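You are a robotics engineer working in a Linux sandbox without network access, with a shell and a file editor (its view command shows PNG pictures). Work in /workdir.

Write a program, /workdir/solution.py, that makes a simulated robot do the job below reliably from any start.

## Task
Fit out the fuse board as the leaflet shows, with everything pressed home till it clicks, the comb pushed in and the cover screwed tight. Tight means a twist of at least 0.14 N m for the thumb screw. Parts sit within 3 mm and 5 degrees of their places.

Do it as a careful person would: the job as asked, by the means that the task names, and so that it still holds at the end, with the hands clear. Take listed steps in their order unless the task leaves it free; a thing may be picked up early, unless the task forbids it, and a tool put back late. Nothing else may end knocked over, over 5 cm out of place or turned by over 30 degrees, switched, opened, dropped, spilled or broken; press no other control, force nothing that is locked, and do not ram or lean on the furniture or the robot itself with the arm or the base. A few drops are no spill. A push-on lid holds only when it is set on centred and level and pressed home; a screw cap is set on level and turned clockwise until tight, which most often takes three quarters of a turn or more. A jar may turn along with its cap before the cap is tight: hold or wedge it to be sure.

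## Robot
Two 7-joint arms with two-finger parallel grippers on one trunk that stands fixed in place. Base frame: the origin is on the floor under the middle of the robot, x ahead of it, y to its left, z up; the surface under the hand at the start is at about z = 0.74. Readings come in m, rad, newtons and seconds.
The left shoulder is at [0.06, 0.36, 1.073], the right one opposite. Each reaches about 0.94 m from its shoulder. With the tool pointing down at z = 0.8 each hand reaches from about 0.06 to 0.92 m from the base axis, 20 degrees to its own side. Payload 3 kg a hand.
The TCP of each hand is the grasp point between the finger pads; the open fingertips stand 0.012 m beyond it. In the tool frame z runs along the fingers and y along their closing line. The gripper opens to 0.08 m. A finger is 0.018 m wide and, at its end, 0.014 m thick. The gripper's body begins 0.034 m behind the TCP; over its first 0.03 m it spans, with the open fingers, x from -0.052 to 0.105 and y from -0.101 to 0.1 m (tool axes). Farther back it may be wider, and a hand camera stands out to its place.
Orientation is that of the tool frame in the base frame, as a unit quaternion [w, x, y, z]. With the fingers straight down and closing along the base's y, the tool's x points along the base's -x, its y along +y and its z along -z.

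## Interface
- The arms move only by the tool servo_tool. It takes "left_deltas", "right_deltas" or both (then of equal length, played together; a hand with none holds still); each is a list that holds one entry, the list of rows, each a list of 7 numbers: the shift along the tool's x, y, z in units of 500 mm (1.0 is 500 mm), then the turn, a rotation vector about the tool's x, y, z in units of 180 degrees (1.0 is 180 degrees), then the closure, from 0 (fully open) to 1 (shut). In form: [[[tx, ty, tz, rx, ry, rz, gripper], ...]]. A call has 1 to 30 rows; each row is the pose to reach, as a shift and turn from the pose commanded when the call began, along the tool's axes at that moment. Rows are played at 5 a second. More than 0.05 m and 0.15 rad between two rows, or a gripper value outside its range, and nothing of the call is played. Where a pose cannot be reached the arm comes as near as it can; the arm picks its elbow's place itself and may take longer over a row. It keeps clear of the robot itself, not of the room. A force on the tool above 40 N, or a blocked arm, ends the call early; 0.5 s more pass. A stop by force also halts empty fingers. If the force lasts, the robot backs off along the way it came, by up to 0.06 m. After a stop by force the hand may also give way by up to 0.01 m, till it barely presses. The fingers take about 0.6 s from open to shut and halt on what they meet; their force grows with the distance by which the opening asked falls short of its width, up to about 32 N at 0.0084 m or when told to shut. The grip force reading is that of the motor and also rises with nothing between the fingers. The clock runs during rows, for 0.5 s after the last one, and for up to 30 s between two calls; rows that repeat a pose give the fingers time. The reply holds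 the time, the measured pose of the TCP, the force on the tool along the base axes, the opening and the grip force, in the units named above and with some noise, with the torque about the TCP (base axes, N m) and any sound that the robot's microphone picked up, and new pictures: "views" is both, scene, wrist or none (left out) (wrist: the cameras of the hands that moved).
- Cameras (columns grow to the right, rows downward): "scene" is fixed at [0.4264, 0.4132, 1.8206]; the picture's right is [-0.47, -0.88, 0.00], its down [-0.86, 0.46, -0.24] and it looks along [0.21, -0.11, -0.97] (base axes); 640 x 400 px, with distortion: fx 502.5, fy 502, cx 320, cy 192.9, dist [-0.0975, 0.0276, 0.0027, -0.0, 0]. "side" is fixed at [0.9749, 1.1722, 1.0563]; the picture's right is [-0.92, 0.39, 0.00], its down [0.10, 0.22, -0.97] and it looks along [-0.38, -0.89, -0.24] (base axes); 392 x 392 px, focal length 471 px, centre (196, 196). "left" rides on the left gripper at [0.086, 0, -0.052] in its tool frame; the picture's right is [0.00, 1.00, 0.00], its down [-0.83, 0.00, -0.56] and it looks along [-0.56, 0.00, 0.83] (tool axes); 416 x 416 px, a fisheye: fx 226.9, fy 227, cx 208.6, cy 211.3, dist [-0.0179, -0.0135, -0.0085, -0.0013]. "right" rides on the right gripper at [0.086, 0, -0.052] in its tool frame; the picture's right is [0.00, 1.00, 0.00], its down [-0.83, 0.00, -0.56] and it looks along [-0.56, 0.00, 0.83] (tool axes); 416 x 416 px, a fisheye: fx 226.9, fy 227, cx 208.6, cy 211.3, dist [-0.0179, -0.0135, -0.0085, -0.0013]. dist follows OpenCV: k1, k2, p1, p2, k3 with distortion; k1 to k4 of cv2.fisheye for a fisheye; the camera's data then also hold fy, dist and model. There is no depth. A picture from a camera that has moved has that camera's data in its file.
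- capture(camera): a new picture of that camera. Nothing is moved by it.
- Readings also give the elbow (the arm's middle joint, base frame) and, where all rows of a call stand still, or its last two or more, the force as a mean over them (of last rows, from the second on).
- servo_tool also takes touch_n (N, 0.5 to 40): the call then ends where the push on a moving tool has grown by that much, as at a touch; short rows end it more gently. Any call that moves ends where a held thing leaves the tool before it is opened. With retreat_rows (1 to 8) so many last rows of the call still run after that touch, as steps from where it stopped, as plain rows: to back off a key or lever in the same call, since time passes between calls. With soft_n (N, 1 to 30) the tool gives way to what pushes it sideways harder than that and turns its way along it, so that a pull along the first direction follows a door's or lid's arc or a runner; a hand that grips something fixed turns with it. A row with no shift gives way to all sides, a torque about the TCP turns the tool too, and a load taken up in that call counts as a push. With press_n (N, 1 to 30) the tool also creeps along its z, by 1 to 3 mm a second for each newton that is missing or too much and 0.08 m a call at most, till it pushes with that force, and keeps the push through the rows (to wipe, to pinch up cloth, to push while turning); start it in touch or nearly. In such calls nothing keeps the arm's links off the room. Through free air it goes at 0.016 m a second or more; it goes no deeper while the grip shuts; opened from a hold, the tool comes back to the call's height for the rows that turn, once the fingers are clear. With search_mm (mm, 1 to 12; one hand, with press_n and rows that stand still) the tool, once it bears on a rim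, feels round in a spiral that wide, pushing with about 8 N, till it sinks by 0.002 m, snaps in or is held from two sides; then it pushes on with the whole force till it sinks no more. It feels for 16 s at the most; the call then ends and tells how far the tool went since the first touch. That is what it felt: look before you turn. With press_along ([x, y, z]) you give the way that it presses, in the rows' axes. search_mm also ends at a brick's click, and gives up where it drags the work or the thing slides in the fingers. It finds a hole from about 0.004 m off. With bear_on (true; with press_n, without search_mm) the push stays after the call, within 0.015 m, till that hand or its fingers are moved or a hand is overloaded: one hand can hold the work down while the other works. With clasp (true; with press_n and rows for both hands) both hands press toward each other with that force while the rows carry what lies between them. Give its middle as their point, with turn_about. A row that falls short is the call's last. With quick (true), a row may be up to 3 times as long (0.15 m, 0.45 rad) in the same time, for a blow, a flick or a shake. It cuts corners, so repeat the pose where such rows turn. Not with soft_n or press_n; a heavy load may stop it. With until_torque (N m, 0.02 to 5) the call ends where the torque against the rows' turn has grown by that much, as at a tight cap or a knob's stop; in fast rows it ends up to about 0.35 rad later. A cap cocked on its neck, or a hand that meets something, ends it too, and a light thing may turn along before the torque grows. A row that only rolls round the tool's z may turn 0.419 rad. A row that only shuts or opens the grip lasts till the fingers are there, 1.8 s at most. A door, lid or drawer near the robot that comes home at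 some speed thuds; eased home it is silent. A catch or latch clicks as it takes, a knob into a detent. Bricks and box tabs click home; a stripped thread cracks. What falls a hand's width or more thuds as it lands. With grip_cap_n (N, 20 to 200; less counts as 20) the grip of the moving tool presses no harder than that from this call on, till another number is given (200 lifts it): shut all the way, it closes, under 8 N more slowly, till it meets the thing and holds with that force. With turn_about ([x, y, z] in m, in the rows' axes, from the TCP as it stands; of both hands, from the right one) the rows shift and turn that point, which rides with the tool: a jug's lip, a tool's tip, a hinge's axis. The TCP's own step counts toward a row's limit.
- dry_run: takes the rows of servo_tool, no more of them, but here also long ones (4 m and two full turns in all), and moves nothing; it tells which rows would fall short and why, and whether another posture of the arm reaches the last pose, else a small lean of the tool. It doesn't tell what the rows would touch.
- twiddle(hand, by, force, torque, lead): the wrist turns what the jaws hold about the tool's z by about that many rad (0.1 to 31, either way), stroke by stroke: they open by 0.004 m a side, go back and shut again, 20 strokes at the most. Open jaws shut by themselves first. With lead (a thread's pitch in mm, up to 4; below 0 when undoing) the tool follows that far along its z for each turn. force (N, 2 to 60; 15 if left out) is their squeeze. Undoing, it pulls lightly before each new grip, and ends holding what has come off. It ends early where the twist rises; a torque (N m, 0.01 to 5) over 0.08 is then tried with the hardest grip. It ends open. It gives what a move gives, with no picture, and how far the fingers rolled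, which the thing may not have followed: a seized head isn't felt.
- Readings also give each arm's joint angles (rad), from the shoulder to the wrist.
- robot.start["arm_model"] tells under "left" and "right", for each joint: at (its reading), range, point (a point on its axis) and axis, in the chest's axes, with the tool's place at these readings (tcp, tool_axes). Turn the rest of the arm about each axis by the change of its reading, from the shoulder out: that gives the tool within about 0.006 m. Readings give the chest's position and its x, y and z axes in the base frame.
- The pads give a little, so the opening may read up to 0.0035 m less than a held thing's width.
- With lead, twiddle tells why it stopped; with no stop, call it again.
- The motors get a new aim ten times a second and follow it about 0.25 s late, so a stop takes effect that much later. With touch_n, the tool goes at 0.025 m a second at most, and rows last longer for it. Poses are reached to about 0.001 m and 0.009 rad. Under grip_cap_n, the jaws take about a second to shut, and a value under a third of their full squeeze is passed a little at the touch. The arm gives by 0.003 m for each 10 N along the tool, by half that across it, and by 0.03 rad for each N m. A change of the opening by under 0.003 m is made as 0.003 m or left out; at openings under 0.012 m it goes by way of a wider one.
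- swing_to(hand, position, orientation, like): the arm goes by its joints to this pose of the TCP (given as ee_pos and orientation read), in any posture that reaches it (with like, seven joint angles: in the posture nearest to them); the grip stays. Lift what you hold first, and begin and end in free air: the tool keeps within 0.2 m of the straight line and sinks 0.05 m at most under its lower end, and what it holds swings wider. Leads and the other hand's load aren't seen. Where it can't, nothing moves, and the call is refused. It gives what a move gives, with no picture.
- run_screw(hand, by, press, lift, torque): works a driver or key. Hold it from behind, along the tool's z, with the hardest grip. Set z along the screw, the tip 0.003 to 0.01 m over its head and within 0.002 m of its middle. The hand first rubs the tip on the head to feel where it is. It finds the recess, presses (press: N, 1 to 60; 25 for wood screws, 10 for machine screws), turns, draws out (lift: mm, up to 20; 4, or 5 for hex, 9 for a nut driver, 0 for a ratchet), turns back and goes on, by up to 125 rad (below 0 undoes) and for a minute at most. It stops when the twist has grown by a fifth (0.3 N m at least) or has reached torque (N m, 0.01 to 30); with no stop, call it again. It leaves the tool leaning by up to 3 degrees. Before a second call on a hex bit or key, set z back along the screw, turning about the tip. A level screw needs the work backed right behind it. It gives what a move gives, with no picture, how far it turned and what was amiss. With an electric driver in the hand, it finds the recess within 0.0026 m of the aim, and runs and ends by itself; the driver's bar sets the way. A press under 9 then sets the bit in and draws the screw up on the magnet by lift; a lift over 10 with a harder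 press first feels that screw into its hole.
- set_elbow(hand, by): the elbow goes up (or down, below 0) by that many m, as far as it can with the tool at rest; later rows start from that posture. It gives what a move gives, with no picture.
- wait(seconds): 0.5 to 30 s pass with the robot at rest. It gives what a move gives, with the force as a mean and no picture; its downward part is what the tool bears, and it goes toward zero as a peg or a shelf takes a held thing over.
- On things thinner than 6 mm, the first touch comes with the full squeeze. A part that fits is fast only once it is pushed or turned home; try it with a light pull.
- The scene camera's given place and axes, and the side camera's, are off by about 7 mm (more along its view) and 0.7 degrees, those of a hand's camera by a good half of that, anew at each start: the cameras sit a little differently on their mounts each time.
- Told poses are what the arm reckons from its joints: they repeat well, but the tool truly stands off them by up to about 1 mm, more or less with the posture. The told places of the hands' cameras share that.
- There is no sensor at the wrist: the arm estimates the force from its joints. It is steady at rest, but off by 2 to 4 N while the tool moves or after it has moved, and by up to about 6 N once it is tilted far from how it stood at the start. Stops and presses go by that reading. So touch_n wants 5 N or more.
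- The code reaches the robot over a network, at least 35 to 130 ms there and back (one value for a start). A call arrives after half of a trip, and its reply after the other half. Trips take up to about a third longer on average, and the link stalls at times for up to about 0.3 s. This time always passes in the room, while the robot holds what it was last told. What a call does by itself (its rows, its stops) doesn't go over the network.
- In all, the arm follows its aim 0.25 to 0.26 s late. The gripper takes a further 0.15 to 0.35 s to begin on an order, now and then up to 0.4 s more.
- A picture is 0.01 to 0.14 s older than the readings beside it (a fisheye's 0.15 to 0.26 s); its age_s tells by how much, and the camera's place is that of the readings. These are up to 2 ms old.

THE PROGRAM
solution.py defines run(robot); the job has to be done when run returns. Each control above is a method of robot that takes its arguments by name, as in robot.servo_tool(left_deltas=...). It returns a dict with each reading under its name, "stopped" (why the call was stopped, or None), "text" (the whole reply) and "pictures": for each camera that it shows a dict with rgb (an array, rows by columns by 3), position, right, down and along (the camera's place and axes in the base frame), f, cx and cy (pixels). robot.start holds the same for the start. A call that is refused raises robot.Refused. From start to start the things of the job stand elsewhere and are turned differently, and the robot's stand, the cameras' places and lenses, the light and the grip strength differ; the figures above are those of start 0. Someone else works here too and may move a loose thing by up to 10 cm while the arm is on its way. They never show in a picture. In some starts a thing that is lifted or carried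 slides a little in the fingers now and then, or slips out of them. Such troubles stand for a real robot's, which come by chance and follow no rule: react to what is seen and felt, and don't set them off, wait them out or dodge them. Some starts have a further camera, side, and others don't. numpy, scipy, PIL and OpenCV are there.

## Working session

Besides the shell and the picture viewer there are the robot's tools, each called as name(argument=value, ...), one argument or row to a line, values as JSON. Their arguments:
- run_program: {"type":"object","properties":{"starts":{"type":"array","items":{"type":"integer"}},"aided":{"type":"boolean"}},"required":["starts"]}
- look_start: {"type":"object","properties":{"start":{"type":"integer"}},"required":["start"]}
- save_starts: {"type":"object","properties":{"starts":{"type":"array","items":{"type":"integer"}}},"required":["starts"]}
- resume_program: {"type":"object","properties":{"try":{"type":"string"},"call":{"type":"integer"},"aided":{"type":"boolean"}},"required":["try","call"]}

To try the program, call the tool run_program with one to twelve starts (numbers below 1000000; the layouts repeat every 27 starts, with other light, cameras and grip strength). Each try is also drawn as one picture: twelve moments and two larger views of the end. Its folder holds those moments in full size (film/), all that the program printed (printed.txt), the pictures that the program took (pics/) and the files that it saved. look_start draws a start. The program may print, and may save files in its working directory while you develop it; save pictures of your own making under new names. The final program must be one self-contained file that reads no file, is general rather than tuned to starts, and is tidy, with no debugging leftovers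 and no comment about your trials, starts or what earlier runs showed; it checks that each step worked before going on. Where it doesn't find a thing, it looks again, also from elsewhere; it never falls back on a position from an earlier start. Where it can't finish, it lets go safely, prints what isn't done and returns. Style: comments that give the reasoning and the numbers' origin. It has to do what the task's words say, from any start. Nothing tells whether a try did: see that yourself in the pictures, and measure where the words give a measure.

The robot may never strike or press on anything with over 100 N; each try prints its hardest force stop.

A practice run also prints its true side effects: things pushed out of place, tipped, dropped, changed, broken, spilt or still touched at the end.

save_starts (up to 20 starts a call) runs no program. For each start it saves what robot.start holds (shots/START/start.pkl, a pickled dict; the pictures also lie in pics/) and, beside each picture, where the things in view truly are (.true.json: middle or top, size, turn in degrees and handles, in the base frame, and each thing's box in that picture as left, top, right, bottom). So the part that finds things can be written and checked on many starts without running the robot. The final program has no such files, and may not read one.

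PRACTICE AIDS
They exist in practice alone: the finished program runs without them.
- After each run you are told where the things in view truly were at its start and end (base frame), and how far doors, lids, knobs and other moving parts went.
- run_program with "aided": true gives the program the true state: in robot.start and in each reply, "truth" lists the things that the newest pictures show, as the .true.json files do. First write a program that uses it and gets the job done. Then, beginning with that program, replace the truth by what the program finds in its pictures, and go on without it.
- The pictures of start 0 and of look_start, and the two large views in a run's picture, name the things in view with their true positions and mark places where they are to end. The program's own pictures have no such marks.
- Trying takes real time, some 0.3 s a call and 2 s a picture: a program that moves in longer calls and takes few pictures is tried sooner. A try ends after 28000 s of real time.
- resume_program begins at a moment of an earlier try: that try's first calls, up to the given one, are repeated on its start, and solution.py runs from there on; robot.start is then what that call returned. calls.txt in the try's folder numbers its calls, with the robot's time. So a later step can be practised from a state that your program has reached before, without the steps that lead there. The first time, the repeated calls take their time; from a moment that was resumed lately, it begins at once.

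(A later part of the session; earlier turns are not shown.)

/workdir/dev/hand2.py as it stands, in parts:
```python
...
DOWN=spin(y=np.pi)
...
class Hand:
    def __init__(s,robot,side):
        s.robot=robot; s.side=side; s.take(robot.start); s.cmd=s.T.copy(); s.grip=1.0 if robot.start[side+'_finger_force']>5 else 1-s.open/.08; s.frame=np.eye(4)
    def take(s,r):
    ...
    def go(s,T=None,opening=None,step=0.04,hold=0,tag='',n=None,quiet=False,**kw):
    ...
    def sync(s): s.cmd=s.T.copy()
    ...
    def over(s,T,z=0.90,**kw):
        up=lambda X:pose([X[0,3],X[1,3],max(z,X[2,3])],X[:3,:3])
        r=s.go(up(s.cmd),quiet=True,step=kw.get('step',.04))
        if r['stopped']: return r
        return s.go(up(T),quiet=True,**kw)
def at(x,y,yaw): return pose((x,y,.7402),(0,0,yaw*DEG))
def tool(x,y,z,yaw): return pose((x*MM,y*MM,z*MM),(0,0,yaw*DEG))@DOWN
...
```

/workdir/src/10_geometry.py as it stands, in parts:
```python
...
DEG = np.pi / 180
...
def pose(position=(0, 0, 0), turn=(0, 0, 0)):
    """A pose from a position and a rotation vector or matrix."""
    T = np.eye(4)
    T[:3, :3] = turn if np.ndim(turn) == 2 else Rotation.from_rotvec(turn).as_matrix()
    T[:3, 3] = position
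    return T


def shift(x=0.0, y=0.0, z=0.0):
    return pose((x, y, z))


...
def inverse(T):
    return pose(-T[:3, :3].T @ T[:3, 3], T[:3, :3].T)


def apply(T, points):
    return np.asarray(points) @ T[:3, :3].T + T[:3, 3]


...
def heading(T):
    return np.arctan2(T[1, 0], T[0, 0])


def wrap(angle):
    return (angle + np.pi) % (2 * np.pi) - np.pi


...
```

run_program(
  starts=[0,1,2,3,4,5],
  aided=true,
)

```text
start 0: the program ran to its end; ended at 146 s after 90 calls; force stops 2, the hardest at 101 N; side effects: none; picture: runs/010_start0/film.png
truly, at the start (base frame, m): fuse board box middle [0.682, 0.244, 0.771], turned -140.0 degrees; comb busbar middle [0.517, 0.317, 0.748], turned -125.0 degrees; cable entry plate middle [0.564, 0.456, 0.753], turned -135.0 degrees; cable entry plate middle [0.584, 0.407, 0.753], turned -134.0 degrees; fuse board cover middle [0.914, 0.468, 0.763], turned -132.0 degrees; red main switch middle [0.603, -0.042, 0.778], turned -117.0 degrees; blue residual current switch middle [0.571, 0.091, 0.778], turned -140.0 degrees; yellow twenty-five amp breaker middle [0.425, 0.068, 0.778], turned -129.0 degrees; blue twenty amp breaker middle [0.502, 0.18, 0.778], turned -132.0 degrees; grey sixteen amp breaker middle [0.389, -0.031, 0.778], turned -149.0 degrees; grey sixteen amp breaker middle [0.473, 0.157, 0.778], turned -135.0 degrees; red ten amp breaker middle [0.515, 0.044, 0.778], turned -134.0 degrees; green six amp breaker middle [0.51, -0.071, 0.778], turned -169.0 degrees; blue neutral bar middle [0.379, 0.27, 0.752], turned -134.0 degrees; green earth bar middle [0.318, 0.084, 0.752], turned -106.0 degrees; blanking plug middle [0.67, 0.487, 0.748], turned -116.0 degrees
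truly, at the end (base frame, m): fuse board box middle [0.682, 0.244, 0.771], turned -140.0 degrees; comb busbar middle [0.512, 0.322, 0.748], turned -125.0 degrees; cable entry plate middle [0.564, 0.455, 0.753], turned -135.0 degrees; cable entry plate middle [0.584, 0.407, 0.753], turned -134.0 degrees; fuse board cover middle [0.914, 0.468, 0.763], turned -132.0 degrees; red main switch middle [0.603, -0.042, 0.778], turned -117.0 degrees; blue residual current switch middle [0.571, 0.091, 0.778], turned -140.0 degrees; yellow twenty-five amp breaker middle [0.427, 0.068, 0.778], turned -129.0 degrees; blue twenty amp breaker middle [0.502, 0.18, 0.778], turned -132.0 degrees; grey sixteen amp breaker middle [0.389, -0.031, 0.778], turned -149.0 degrees; grey sixteen amp breaker middle [0.473, 0.157, 0.778], turned -135.0 degrees; red ten amp breaker middle [0.515, 0.044, 0.778], turned -134.0 degrees; green six amp breaker middle [0.51, -0.071, 0.778], turned -169.0 degrees; blue neutral bar middle [0.421, 0.271, 0.752], turned -134.0 degrees; green earth bar middle [0.318, 0.084, 0.752], turned -106.0 degrees; blanking plug middle [0.668, 0.488, 0.749], turned -116.0 degrees
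 0)
 l t14.8 p [-54.6  56.  136.9] err [ 14.9 -16.   -0.1] [-4.  2. -2.] f [ 0.7 -0.2 -0.2] tq [-0.06 -0.17 -0.18] o 0.0 25.0 ['heard: thud', 'stopped in row 4 (left hand): the held thing left the tool; the commanded pose is now the measured one']
  LOST leg 2 hand [0.457 0.27  0.877] thing ([0.421, 0.271, 0.752], -134.0, 0)
GRIP yellow 25.9 0.0446 31.8 (array([-0., -0., 23.]), 0, 0)
 l t45.7 p [-0.6 -0.1 16.3] err [-0.6 -0.1  2.3] [-1. -2. -4.] f [ 1.9 -1.1  5.8] tq [-0.01 -0.11 -0.06] o 0.0162 32.0 ['stops so far: 1, the hardest at 53 N', 'stopped in row 2 (left hand): the force on the tool passed its limit at 53 N (the readings are from after the stop); the commanded pose is now the measured one']
GRIP comb 45.7 0.0162 32.0 (array([-0., -4.,  9.]), 0, 42)
  SLID leg 4 54.2 0.0157 (array([-0., -4., 10.]), 0, 38)
GRIP entry 68.0 0.064 31.6 (array([-0.,  0.,  6.]), 90, 0)
 l t69.4 p [ 0.4 -0.4 67.8] err [ 0.4 -0.4 -0.2] [ 1. -2.  4.] f [ 0.4  0.4 -0.3] tq [-0.34 -0.2  -0.13] o 0.0398 0.0 ['stops so far: 1, the hardest at 53 N', 'stopped in row 3 (left hand): the held thing left the tool; the commanded pose is now the measured one']
  LOST leg 0 hand [0.564 0.456 0.808] thing ([0.564, 0.455, 0.753], -135.0, 0)
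GRIP main 82.5 0.0448 31.5 (array([-0., -0., 24.]), 0, 0)
  SLID leg 4 91.2 0.0446 (array([-0.,  0., 30.]), 0, 1)
 l t94.0 p [ 0.4 -0.  68.7] err [ 0.4 -0.   8.7] [-1. -2. -1.] f [ 1.9 -0.3  0. ] tq [-0.13  0.08 -0.25] o 0.0446 31.9 ['stops so far: 1, the hardest at 53 N', "stopped in row 1 (left hand): the force on the tool changed by as much as was asked; the commanded pose now lies on the row's line, as far along as the tool got"]
 l t103.2 p [-0.   1.9 39.1] err [-0.   1.9 22.1] [13.  8. -0.] f [ 1.  -1.4  2.5] tq [ 0.35 -0.   -0.09] o 0.0277 0.1 ['stops so far: 2, the hardest at 101 N', 'stopped in row 4 (left hand): the force on the tool passed its limit at 101 N (the readings are from after the stop); the commanded pose is now the measured one']
GRIP red ten 110.6 0.0446 32.3 (array([ 0.,  0., 23.]), 0, 0)
  SLID leg 4 118.9 0.0446 (array([ 0.,  0., 26.]), 0, 0)
 l t121.8 p [-0.3  0.5 63.6] err [-0.3  0.5  3.6] [-2. -4. -2.] f [ 0.3 -0.1  1. ] tq [-0.07  0.   -0.15] o 0.0446 31.8 ['stops so far: 2, the hardest at 101 N', "stopped in row 1 (left hand): the force on the tool changed by as much as was asked; the commanded pose now lies on the row's line, as far along as the tool got"]
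GRIP blanking 132.6 0.0509 32.1 (array([-0.,  0.,  6.]), 0, 0)

start 1: the program ran to its end; ended at 135 s after 83 calls; force stops 3, the hardest at 40 N; side effects: none; picture: runs/010_start1/film.png
truly, at the start (base frame, m): fuse board box middle [0.697, 0.218, 0.771], turned -133.0 degrees; comb busbar middle [0.549, 0.28, 0.748], turned -129.0 degrees; cable entry plate middle [0.507, 0.377, 0.753], turned -141.0 degrees; cable entry plate middle [0.575, 0.388, 0.753], turned -141.0 degrees; fuse board cover middle [0.921, 0.432, 0.763], turned -137.0 degrees; red main switch middle [0.562, -0.013, 0.778], turned -157.0 degrees; blue residual current switch middle [0.615, 0.045, 0.778], turned -134.0 degrees; yellow twenty-five amp breaker middle [0.408, 0.072, 0.778], turned -144.0 degrees; blue twenty amp breaker middle [0.53, 0.162, 0.778], turned -134.0 degrees; grey sixteen amp breaker middle [0.386, -0.01, 0.778], turned -153.0 degrees; grey sixteen amp breaker middle [0.458, 0.161, 0.778], turned -119.0 degrees; red ten amp breaker middle [0.444, 0.094, 0.778], turned -135.0 degrees; green six amp breaker middle [0.484, -0.036, 0.778], turned -138.0 degrees; blue neutral bar middle [0.468, 0.287, 0.752], turned -140.0 degrees; green earth bar middle [0.321, 0.1, 0.752], turned -160.0 degrees; blanking plug middle [0.66, 0.397, 0.748], turned -160.0 degrees
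truly, at the end (base frame, m): fuse board box middle [0.697, 0.218, 0.771], turned -133.0 degrees; comb busbar middle [0.544, 0.285, 0.748], turned -129.0 degrees; cable entry plate middle [0.516, 0.364, 0.745], turned -139.0 degrees; cable entry plate middle [0.575, 0.387, 0.753], turned -141.0 degrees; fuse board cover middle [0.921, 0.432, 0.763], turned -137.0 degrees; red main switch middle [0.562, -0.013, 0.778], turned -157.0 degrees; blue residual current switch middle [0.615, 0.045, 0.778], turned -134.0 degrees; yellow twenty-five amp breaker middle [0.407, 0.073, 0.778], turned -144.0 degrees; blue twenty amp breaker middle [0.53, 0.162, 0.778], turned -134.0 degrees; grey sixteen amp breaker middle [0.386, -0.01, 0.778], turned -153.0 degrees; grey sixteen amp breaker middle [0.458, 0.161, 0.778], turned -119.0 degrees; red ten amp breaker middle [0.444, 0.094, 0.778], turned -135.0 degrees; green six amp breaker middle [0.484, -0.036, 0.778], turned -138.0 degrees; blue neutral bar middle [0.468, 0.287, 0.752], turned -140.0 degrees; green earth bar middle [0.321, 0.1, 0.752], turned -160.0 degrees; blanking plug middle [0.659, 0.399, 0.749], turned -160.0 degrees
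GRIP neutral 10.8 0.0112 31.7 (array([1., 0., 5.]), 0, 0)
GRIP yellow 31.7 0.0446 32.3 (array([ 1., -0., 23.]), 0, 0)
 l t51.8 p [-0.5  0.9 16.4] err [-0.5  0.9  2.4] [ 4.  3. -1.] f [ 1.2 -1.   4.9] tq [ 0.22 -0.04  0.07] o 0.0161 31.7 ['stops so far: 1, the hardest at 40 N', 'stopped in row 2 (left hand): the force on the tool passed its limit at 40 N (the readings are from after the stop); the commanded pose is now the measured one']
GRIP comb 51.8 0.0161 31.7 (array([-1., -4., 10.]), -1, 40)
GRIP entry 74.2 0.0639 32.3 (array([-1.,  0.,  5.]), 90, 0)
 l t75.4 p [ 0.7 -0.1 67.5] err [ 0.7 -0.1 -0.5] [ 1. -2. -1.] f [ 0.1 -0.1  2.1] tq [-0.01 -0.08  0.13] o 0.0539 0.0 ['stops so far: 1, the hardest at 40 N', 'stopped in row 3 (left hand): the held thing left the tool; the commanded pose is now the measured one']
  LOST leg 0 hand [0.506 0.377 0.808] thing ([0.516, 0.364, 0.745], -139.0, 90)
 l t86.0 p [ 1.1 -0.7 61.6] err [ 1.1 -0.7  1.6] [-1. -6. -3.] f [-0.5  0.8  1.3] tq [-0.07 -0.08  0.19] o 0.062 0.0 ['stops so far: 2, the hardest at 40 N', 'stopped in row 3 (left hand): the force on the tool passed its limit at 40 N (the readings are from after the stop); the commanded pose is now the measured one']
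GRIP earth 94.1 0.0112 32.1 (array([-0.,  0.,  5.]), 0, 0)
 l t112.5 p [-0.3  0.3 62.3] err [-0.3  0.3  2.3] [ 0. -4. -4.] f [-0.3  0.   1.4] tq [-0.04 -0.05  0.13] o 0.0623 0.0 ['stops so far: 3, the hardest at 40 N', 'stopped in row 2 (left hand): the force on the tool passed its limit at 40 N (the readings are from after the stop); the commanded pose is now the measured one']
GRIP blanking 121.0 0.0508 31.6 (array([-2.,  0.,  4.]), 0, 0)

start 2: the program ran to its end; ended at 163 s after 96 calls; force stops 2, the hardest at 55 N; side effects: none; picture: runs/010_start2/film.png
truly, at the start (base frame, m): fuse board box middle [0.702, 0.245, 0.771], turned -147.0 degrees; comb busbar middle [0.552, 0.341, 0.748], turned -115.0 degrees; cable entry plate middle [0.599, 0.477, 0.753], turned -134.0 degrees; cable entry plate middle [0.661, 0.425, 0.753], turned -134.0 degrees; fuse board cover middle [0.927, 0.495, 0.763], turned -134.0 degrees; red main switch middle [0.567, -0.027, 0.778], turned -141.0 degrees; blue residual current switch middle [0.611, 0.059, 0.778], turned -159.0 degrees; yellow twenty-five amp breaker middle [0.399, 0.071, 0.778], turned -136.0 degrees; blue twenty amp breaker middle [0.51, 0.177, 0.778], turned -145.0 degrees; grey sixteen amp breaker middle [0.361, 0.016, 0.778], turned -136.0 degrees; grey sixteen amp breaker middle [0.486, 0.123, 0.778], turned -129.0 degrees; red ten amp breaker middle [0.435, 0.09, 0.778], turned -140.0 degrees; green six amp breaker middle [0.46, -0.074, 0.778], turned -160.0 degrees; blue neutral bar middle [0.427, 0.248, 0.752], turned -143.0 degrees; green earth bar middle [0.309, 0.172, 0.752], turned -142.0 degrees; blanking plug middle [0.659, 0.499, 0.748], turned -135.0 degrees
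truly, at the end (base frame, m): fuse board box middle [0.702, 0.245, 0.771], turned -147.0 degrees; comb busbar middle [0.545, 0.344, 0.748], turned -115.0 degrees; cable entry plate middle [0.599, 0.477, 0.753], turned -134.0 degrees; cable entry plate middle [0.661, 0.425, 0.753], turned -134.0 degrees; fuse board cover middle [0.927, 0.495, 0.763], turned -134.0 degrees; red main switch middle [0.567, -0.028, 0.778], turned -141.0 degrees; blue residual current switch middle [0.611, 0.059, 0.778], turned -159.0 degrees; yellow twenty-five amp breaker middle [0.398, 0.071, 0.778], turned -136.0 degrees; blue twenty amp breaker middle [0.511, 0.175, 0.778], turned -146.0 degrees; grey sixteen amp breaker middle [0.361, 0.016, 0.778], turned -136.0 degrees; grey sixteen amp breaker middle [0.486, 0.123, 0.778], turned -129.0 degrees; red ten amp breaker middle [0.433, 0.092, 0.778], turned -140.0 degrees; green six amp breaker middle [0.46, -0.074, 0.778], turned -160.0 degrees; blue neutral bar middle [0.427, 0.248, 0.752], turned -143.0 degrees; green earth bar middle [0.308, 0.171, 0.752], turned -142.0 degrees; blanking plug middle [0.659, 0.499, 0.749], turned -135.0 degrees
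GRIP neutral 11.9 0.0111 38.0 (array([-0., -1.,  5.]), 0, 0)
 l t23.2 p [-0.6  0.2 17.2] err [-0.6  0.2  0.2] [-1. -2.  2.] f [1.1 0.  0. ] tq [0.03 0.04 0.13] o 0.0111 37.9 ['stops so far: 1, the hardest at 40 N', 'stopped in row 1 (left hand): the force on the tool passed its limit at 40 N (the readings are from after the stop); the commanded pose is now the measured one']
GRIP yellow 32.4 0.0445 37.6 (array([ 0., -1., 23.]), 0, 0)
GRIP comb 53.8 0.0202 37.8 (array([ 0., -2.,  6.]), 1, 25)
 l t75.5 p [-1.9 -0.8 29. ] err [-1.9 -0.8 11. ] [ 2.  1. -1.] f [1.1 0.4 4.3] tq [0.04 0.23 0.03] o 0.0778 0.0 ['stops so far: 2, the hardest at 55 N', 'stopped in row 4 (left hand): the force on the tool passed its limit at 55 N (the readings are from after the stop); the commanded pose is now the measured one']
GRIP main 84.4 0.0447 37.7 (array([ 0., -0., 24.]), 0, 0)
GRIP earth 106.3 0.0111 38.5 (array([ 0., -0.,  5.]), 0, 0)
 l t118.8 p [ 0.3  0.4 17.1] err [0.3 0.4 0.1] [-1. -4.  1.] f [-0.6  0.2  3. ] tq [-0.04 -0.02  0.08] o 0.0111 37.7 ['stops so far: 2, the hardest at 55 N', "stopped in row 1 (left hand): the force on the tool changed by as much as was asked; the commanded pose now lies on the row's line, as far along as the tool got"]
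GRIP red ten 129.4 0.0445 38.4 (array([ 0., -0., 23.]), 0, 0)
GRIP blanking 150.5 0.0512 38.2 (array([-1., -1.,  4.]), 0, 0)

start 3: the program ran to its end; ended at 131 s after 80 calls; force stops 4, the hardest at 71 N; side effects: none; picture: runs/010_start3/film.png
truly, at the start (base frame, m): fuse board box middle [0.728, 0.247, 0.771], turned -135.0 degrees; comb busbar middle [0.56, 0.296, 0.748], turned -150.0 degrees; cable entry plate middle [0.559, 0.411, 0.753], turned -158.0 degrees; cable entry plate middle [0.638, 0.414, 0.753], turned -143.0 degrees; fuse board cover middle [0.928, 0.475, 0.763], turned -134.0 degrees; red main switch middle [0.568, 0.044, 0.778], turned -157.0 degrees; blue residual current switch middle [0.612, 0.101, 0.778], turned -143.0 degrees; yellow twenty-five amp breaker middle [0.401, 0.086, 0.778], turned -140.0 degrees; blue twenty amp breaker middle [0.503, 0.195, 0.778], turned -158.0 degrees; grey sixteen amp breaker middle [0.442, -0.054, 0.778], turned -127.0 degrees; grey sixteen amp breaker middle [0.488, 0.125, 0.778], turned -128.0 degrees; red ten amp breaker middle [0.431, 0.118, 0.778], turned -132.0 degrees; green six amp breaker middle [0.476, 0.003, 0.778], turned -166.0 degrees; blue neutral bar middle [0.434, 0.235, 0.752], turned -153.0 degrees; green earth bar middle [0.319, 0.151, 0.752], turned -113.0 degrees; blanking plug middle [0.667, 0.502, 0.748], turned -128.0 degrees
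truly, at the end (base frame, m): fuse board box middle [0.729, 0.247, 0.771], turned -135.0 degrees; comb busbar middle [0.56, 0.296, 0.748], turned -150.0 degrees; cable entry plate middle [0.558, 0.41, 0.753], turned -158.0 degrees; cable entry plate middle [0.638, 0.414, 0.753], turned -143.0 degrees; fuse board cover middle [0.928, 0.475, 0.763], turned -134.0 degrees; red main switch middle [0.568, 0.044, 0.778], turned -157.0 degrees; blue residual current switch middle [0.612, 0.101, 0.778], turned -143.0 degrees; yellow twenty-five amp breaker middle [0.404, 0.084, 0.778], turned -140.0 degrees; blue twenty amp breaker middle [0.503, 0.195, 0.778], turned -158.0 degrees; grey sixteen amp breaker middle [0.442, -0.054, 0.778], turned -127.0 degrees; grey sixteen amp breaker middle [0.488, 0.124, 0.778], turned -128.0 degrees; red ten amp breaker middle [0.431, 0.118, 0.778], turned -132.0 degrees; green six amp breaker middle [0.476, 0.003, 0.778], turned -166.0 degrees; blue neutral bar middle [0.434, 0.235, 0.752], turned -153.0 degrees; green earth bar middle [0.322, 0.15, 0.752], turned -117.0 degrees; blanking plug middle [0.661, 0.506, 0.749], turned -128.0 degrees
ded pose is now the measured one']
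 l t14.2 p [-1.1  0.  61.1] err [-1.1  0.   1.1] [-3. -1. -2.] f [-0.2  0.1  2.3] tq [-0.07 -0.13  0.13] o 0.0615 0.1 ['stops so far: 2, the hardest at 40 N', 'stopped in row 2 (left hand): the force on the tool passed its limit at 40 N (the readings are from after the stop); the commanded pose is now the measured one']
 l t20.2 p [-0.2 -0.1 26.9] err [-0.2 -0.1 12.9] [ 5. -5.  0.] f [-0.7  0.8 -0.1] tq [ 0.07 -0.13 -0.05] o 0.0295 0.1 ['stops so far: 3, the hardest at 46 N', 'stopped in row 4 (left hand): the force on the tool passed its limit at 46 N (the readings are from after the stop); the commanded pose is now the measured one']
GRIP entry 30.1 0.0638 33.1 (array([-2.,  0.,  7.]), 90, 0)
GRIP main 52.4 0.0448 32.9 (array([-1., -0., 24.]), 0, 0)
 l t63.9 p [ 1.  -0.1 61.4] err [ 1.  -0.1  1.4] [-4.  1. -1.] f [ 0.9  1.7 -1.9] tq [-0.09  0.07  0.16] o 0.0448 33.2 ['stops so far: 3, the hardest at 46 N', "stopped in row 1 (left hand): the force on the tool changed by as much as was asked; the commanded pose now lies on the row's line, as far along as the tool got"]
GRIP earth 73.8 0.0069 33.1 (array([-2., -0., 18.]), 0, 7)
  SLID leg 0 75.1 0.0069 (array([-1., -0., 19.]), 0, 2)
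 l t83.9 p [ 0.   0.7 39.8] err [ 0.   0.7 12.8] [ 3. -2. -4.] f [-0.8  0.9  0. ] tq [-0.29 -0.17  0.05] o 0.0069 33.2 ['stops so far: 4, the hardest at 71 N', 'stopped in row 5 (left hand): the force on the tool passed its limit at 71 N (the readings are from after the stop); the commanded pose is now the measured one']
  LOST leg 5 hand [0.32  0.151 0.78 ] thing ([0.321, 0.152, 0.761], -113.0, 1)
GRIP red ten 95.0 0.0447 32.6 (array([-1.,  0., 24.]), 0, 0)
 l t106.5 p [ 0.3 -0.2 61.4] err [ 0.3 -0.2  1.4] [ 3.  3. -2.] f [-0.3 -0.8  2.5] tq [-0.42 -0.15  0.12] o 0.0447 32.2 ['stops so far: 4, the hardest at 71 N', "stopped in row 1 (left hand): the force on the tool changed by as much as was asked; the commanded pose now lies on the row's line, as far along as the tool got"]
GRIP blanking 117.5 0.051 33.0 (array([1., 0., 5.]), 0, 0)
  SLID leg 0 118.8 0.0508 (array([ 1., -0.,  7.]), 0, 1)
 l t127.5 p [-0.5 -0.  49.5] err [-0.5 -0.  25.5] [-1. -2.  4.] f [-0.   0.2  0.5] tq [-0.08  0.01 -0.02] o 0.0008 0.0 ['heard: thud', 'stops so far: 4, the hardest at 71 N', 'stopped in row 4 (left hand): the held thing left the tool; the commanded pose is now the measured one']
  LOST leg 5 hand [0.667 0.502 0.79 ] thing ([0.661, 0.506, 0.749], -128.0, 0)

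start 4: the program ran to its end; ended at 132 s after 84 calls; force stops 4, the hardest at 65 N; side effects: none; picture: runs/010_start4/film.png
truly, at the start (base frame, m): fuse board box middle [0.707, 0.226, 0.771], turned -137.0 degrees; comb busbar middle [0.533, 0.334, 0.748], turned -140.0 degrees; cable entry plate middle [0.588, 0.318, 0.753], turned -114.0 degrees; cable entry plate middle [0.667, 0.383, 0.753], turned -104.0 degrees; fuse board cover middle [0.949, 0.456, 0.763], turned -134.0 degrees; red main switch middle [0.568, -0.023, 0.778], turned -170.0 degrees; blue residual current switch middle [0.614, 0.048, 0.778], turned -135.0 degrees; yellow twenty-five amp breaker middle [0.398, 0.079, 0.778], turned -142.0 degrees; blue twenty amp breaker middle [0.525, 0.16, 0.778], turned -135.0 degrees; grey sixteen amp breaker middle [0.431, -0.052, 0.778], turned -153.0 degrees; grey sixteen amp breaker middle [0.51, 0.12, 0.778], turned -136.0 degrees; red ten amp breaker middle [0.457, 0.098, 0.778], turned -114.0 degrees; green six amp breaker middle [0.477, -0.025, 0.778], turned -135.0 degrees; blue neutral bar middle [0.453, 0.337, 0.752], turned -134.0 degrees; green earth bar middle [0.366, 0.235, 0.752], turned -128.0 degrees; blanking plug middle [0.794, 0.5, 0.748], turned -136.0 degrees
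truly, at the end (base frame, m): fuse board box middle [0.707, 0.226, 0.771], turned -137.0 degrees; comb busbar middle [0.531, 0.335, 0.746], turned -140.0 degrees; cable entry plate middle [0.588, 0.318, 0.753], turned -114.0 degrees; cable entry plate middle [0.667, 0.383, 0.753], turned -104.0 degrees; fuse board cover middle [0.953, 0.456, 0.763], turned -134.0 degrees; red main switch middle [0.569, -0.024, 0.778], turned -170.0 degrees; blue residual current switch middle [0.614, 0.048, 0.778], turned -135.0 degrees; yellow twenty-five amp breaker middle [0.398, 0.079, 0.778], turned -142.0 degrees; blue twenty amp breaker middle [0.525, 0.16, 0.778], turned -135.0 degrees; grey sixteen amp breaker middle [0.431, -0.052, 0.778], turned -153.0 degrees; grey sixteen amp breaker middle [0.51, 0.12, 0.778], turned -136.0 degrees; red ten amp breaker middle [0.457, 0.098, 0.778], turned -114.0 degrees; green six amp breaker middle [0.477, -0.025, 0.778], turned -135.0 degrees; blue neutral bar middle [0.453, 0.338, 0.752], turned -134.0 degrees; green earth bar middle [0.366, 0.236, 0.752], turned -128.0 degrees; blanking plug middle [0.803, 0.365, 0.749], turned 148.0 degrees
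stopped in row 1 (left hand): the force on the tool changed by as much as was asked; the commanded pose now lies on the row's line, as far along as the tool got"]
 l t30.7 p [ 0.6  0.1 61.5] err [0.6 0.1 1.5] [ 4. -1. -5.] f [-1.5 -0.3  1. ] tq [ 0.21 -0.01  0.06] o 0.0622 0.0 ['stops so far: 1, the hardest at 65 N', 'stopped in row 3 (left hand): the force on the tool passed its limit at 65 N (the readings are from after the stop); the commanded pose is now the measured one']
 l t37.7 p [-0.2  0.  16.4] err [-0.2  0.   2.4] [ 5.  2. -0.] f [0.3 1.1 4.9] tq [ 0.16 -0.29 -0.03] o 0.0155 36.6 ['stops so far: 2, the hardest at 65 N', 'stopped in row 1 (left hand): the force on the tool passed its limit at 48 N (the readings are from after the stop); the commanded pose is now the measured one']
GRIP comb 37.7 0.0155 36.6 (array([ 1., -4., 11.]), 0, 36)
 l t38.7 p [-0.1  0.2 65.6] err [ 0.1  0.2 -0.8] [ 1. -3.  3.] f [-0.8 -1.   0.8] tq [ 0.07 -0.15 -0.06] o 0.0 28.1 ['stops so far: 2, the hardest at 65 N', 'stopped in row 3 (left hand): the held thing left the tool; the commanded pose is now the measured one']
  LOST leg 0 hand [0.529 0.338 0.806] thing ([0.531, 0.335, 0.746], -140.0, 34)
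GRIP entry 50.1 0.064 36.0 (array([-1., -0.,  5.]), 90, 0)
GRIP main 70.9 0.0446 36.6 (array([ 0., -0., 23.]), 0, 0)
GRIP earth 91.5 0.0112 36.0 (array([-1., -0.,  4.]), 0, 0)
 l t102.5 p [ 0.1 -0.6 16.4] err [ 0.1 -0.6 -0.6] [-2. -4. -1.] f [-1.7 -1.6 -0.4] tq [ 0.25 -0.13  0.19] o 0.0112 36.3 ['stops so far: 2, the hardest at 65 N', "stopped in row 1 (left hand): the force on the tool changed by as much as was asked; the commanded pose now lies on the row's line, as far along as the tool got"]
 l t111.0 p [ 0.7 -0.9 61.3] err [ 0.7 -0.9  1.3] [-3.  2.  1.] f [-0.1 -1.6  0.8] tq [ 0.15 -0.04  0.09] o 0.0622 0.1 ['stops so far: 3, the hardest at 65 N', 'stopped in row 2 (left hand): the force on the tool passed its limit at 40 N (the readings are from after the stop); the commanded pose is now the measured one']
GRIP blanking 120.0 0.0478 35.6 (array([ 2.,  2., 11.]), 0, 3)
 l t128.7 p [121.9  64.1  81.1] err [121.9  64.1  57.1] [-2.  1. -2.] f [ 0.1 -0.1  1. ] tq [-0.03 -0.07 -0.1 ] o 0.0478 36.5 ['stops so far: 4, the hardest at 65 N', 'stopped in row 4 (left hand): the force on the tool passed its limit at 47 N (the readings are from after the stop); the commanded pose is now the measured one']
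  LOST leg 5 hand [0.751 0.369 0.821] thing ([0.749, 0.369, 0.811], -136.0, 4)

start 5: the program crashed; ended at 0 s after 1 calls; force stops 0; side effects: none; picture: runs/010_start5/film.png
truly, at the start (base frame, m): fuse board box middle [0.694, 0.239, 0.771], turned -134.0 degrees; comb busbar middle [0.53, 0.277, 0.748], turned -140.0 degrees; cable entry plate middle [0.568, 0.455, 0.753], turned -138.0 degrees; cable entry plate middle [0.578, 0.384, 0.753], turned -141.0 degrees; fuse board cover middle [0.922, 0.465, 0.763], turned -119.0 degrees; red main switch middle [0.604, -0.055, 0.778], turned -153.0 degrees; blue residual current switch middle [0.581, 0.101, 0.778], turned -127.0 degrees; yellow twenty-five amp breaker middle [0.533, 0.05, 0.778], turned -144.0 degrees; blue twenty amp breaker middle [0.491, 0.188, 0.778], turned -137.0 degrees; grey sixteen amp breaker middle [0.398, 0.081, 0.778], turned -129.0 degrees; grey sixteen amp breaker middle [0.457, 0.149, 0.778], turned -136.0 degrees; red ten amp breaker middle [0.421, 0.12, 0.778], turned -142.0 degrees; green six amp breaker middle [0.528, -0.102, 0.778], turned -122.0 degrees; blue neutral bar middle [0.446, 0.321, 0.752], turned -140.0 degrees; green earth bar middle [0.315, 0.187, 0.752], turned -144.0 degrees; blanking plug middle [0.688, 0.473, 0.748], turned -155.0 degrees
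truly, at the end (base frame, m): fuse board box middle [0.694, 0.239, 0.771], turned -134.0 degrees; comb busbar middle [0.53, 0.277, 0.748], turned -140.0 degrees; cable entry plate middle [0.568, 0.455, 0.753], turned -138.0 degrees; cable entry plate middle [0.578, 0.384, 0.753], turned -141.0 degrees; fuse board cover middle [0.922, 0.465, 0.763], turned -119.0 degrees; red main switch middle [0.604, -0.055, 0.778], turned -153.0 degrees; blue residual current switch middle [0.581, 0.101, 0.778], turned -127.0 degrees; yellow twenty-five amp breaker middle [0.533, 0.05, 0.778], turned -144.0 degrees; blue twenty amp breaker middle [0.491, 0.188, 0.778], turned -137.0 degrees; grey sixteen amp breaker middle [0.398, 0.081, 0.778], turned -129.0 degrees; grey sixteen amp breaker middle [0.457, 0.149, 0.778], turned -136.0 degrees; red ten amp breaker middle [0.421, 0.12, 0.778], turned -142.0 degrees; green six amp breaker middle [0.528, -0.102, 0.778], turned -122.0 degrees; blue neutral bar middle [0.446, 0.321, 0.752], turned -140.0 degrees; green earth bar middle [0.315, 0.187, 0.752], turned -144.0 degrees; blanking plug middle [0.688, 0.473, 0.748], turned -155.0 degrees
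Traceback (most recent call last):
  File "solution.py", line 118, in run
    R.go(pose((.4,-.4,1.05),(0,0,0))@DOWN,quiet=True)
    ~~~~^^^^^^^^^^^^^^^^^^^^^^^^^^^^^^^^^^^^^^^^^^^^^
  File "solution.py", line 84, in go
    r=s.robot.servo_tool(**{s.side+'_deltas':[rows[:30]]},**kw); s.take(r)
Refused: -0.0012499999999999734 is not a number from 0 to 1
```

```bash
cd /workdir; sed -i 's/else 1-s.open\/.08;/else float(np.clip(1-s.open\/.08,0,1));/' dev/hand2.py; cat > dev/e5.py <<'EOF'
def find(r,name,near=None):
    c=[t for t in r.get('truth',[]) if name in t['name']]
    if near is not None: c.sort(key=lambda t:np.linalg.norm(np.array(t['centre'])-near))
    return c[0] if c else None
def run(robot):
    L=Hand(robot,'left'); R=Hand(robot,'right')
    R.go(pose((.4,-.4,1.05),(0,0,0))@DOWN,quiet=True)
    names=['green six','main','residual','yellow']; n=0; out=[]
    known={k:find(robot.start,k) for k in names}
    while n<22 and names:
        name=names[n%min(2,len(names))]; t=known[name]
        if t is None or t['tilt']>3: names.remove(name); continue
        op=.034 if name in('green six','yellow') else .052
        F=at(*t['centre'][:2],t['yaw']); L.frame=F
        L.over(F@tool(0,0,120,90),opening=op,z=.87)
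        r=L.go(hold=1,quiet=True,views='wrist')
        t2=find(r,name); known[name]=t2
        if t2 is None or np.linalg.norm(np.array(t2['centre'])-t['centre'])>.002:
            out.append(f'MOVED {name} t{r["clock"]:.0f} {t["centre"]} {t["yaw"]} {t2 and (t2["centre"],t2["yaw"])}'); continue
        r=L.go(F@tool(0,0,50,90),hold=1,quiet=True,step=.015); n+=1
        if r['stopped']: names.remove(name); continue
        r=L.go(opening=0,hold=4,quiet=True,views='wrist')
        def rel(r):
            t=find(r,name,L.T[:3,3])
            if t is None: return None
            return np.round(apply(inverse(L.T),t['centre'])*1e3,0),round(wrap(t['yaw']*DEG-heading(L.T))/DEG),t['tilt']
        r0=rel(r)
        G=L.cmd.copy(); lost=False
        for k,d in enumerate([(0,0,.03),(0,0,.06),(0,0,.11),(-.05,.1,.11),(0,0,.11),(0,0,.05)]):
            r=L.go(shift(*d)@G,step=.015,hold=1,quiet=True,views='wrist')
            r1=rel(r)
            if r['stopped']:
                p=L.T[:3,3].copy(); r=robot.wait(seconds=1); r=robot.capture(camera='left'); t=find(r,name,p); known[name]=t
                out.append(f'LOST n{n} {name} leg {k} t{r["clock"]:.0f} hand {np.round(p,3)} {t and (t["centre"],t["yaw"],t["tilt"])}'); lost=True; break
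            if r1 is None or np.abs(r1[0]-r0[0]).max()>1.5 or abs(r1[1]-r0[1])>1 or abs(r1[2]-r0[2])>1:
                out.append(f'SLID n{n} {name} leg {k} t{r["clock"]:.0f} {r0} {r1}'); r0=r1 or r0
        if not lost:
            L.go(G,touch_n=6,quiet=True)
        L.go(opening=op,hold=3,quiet=True); L.sync()
        r=L.go(shift(z=.07)@L.cmd,quiet=True,hold=1,views='wrist'); known[name]=find(r,name)
    open('out.txt','w').write(f'{n} carries\n'+'\n'.join(out)+'\n')
    print('.'*3000)
EOF
cat src/10_geometry.py dev/hand2.py dev/e5.py > solution.py
```

```text
(no output)
```

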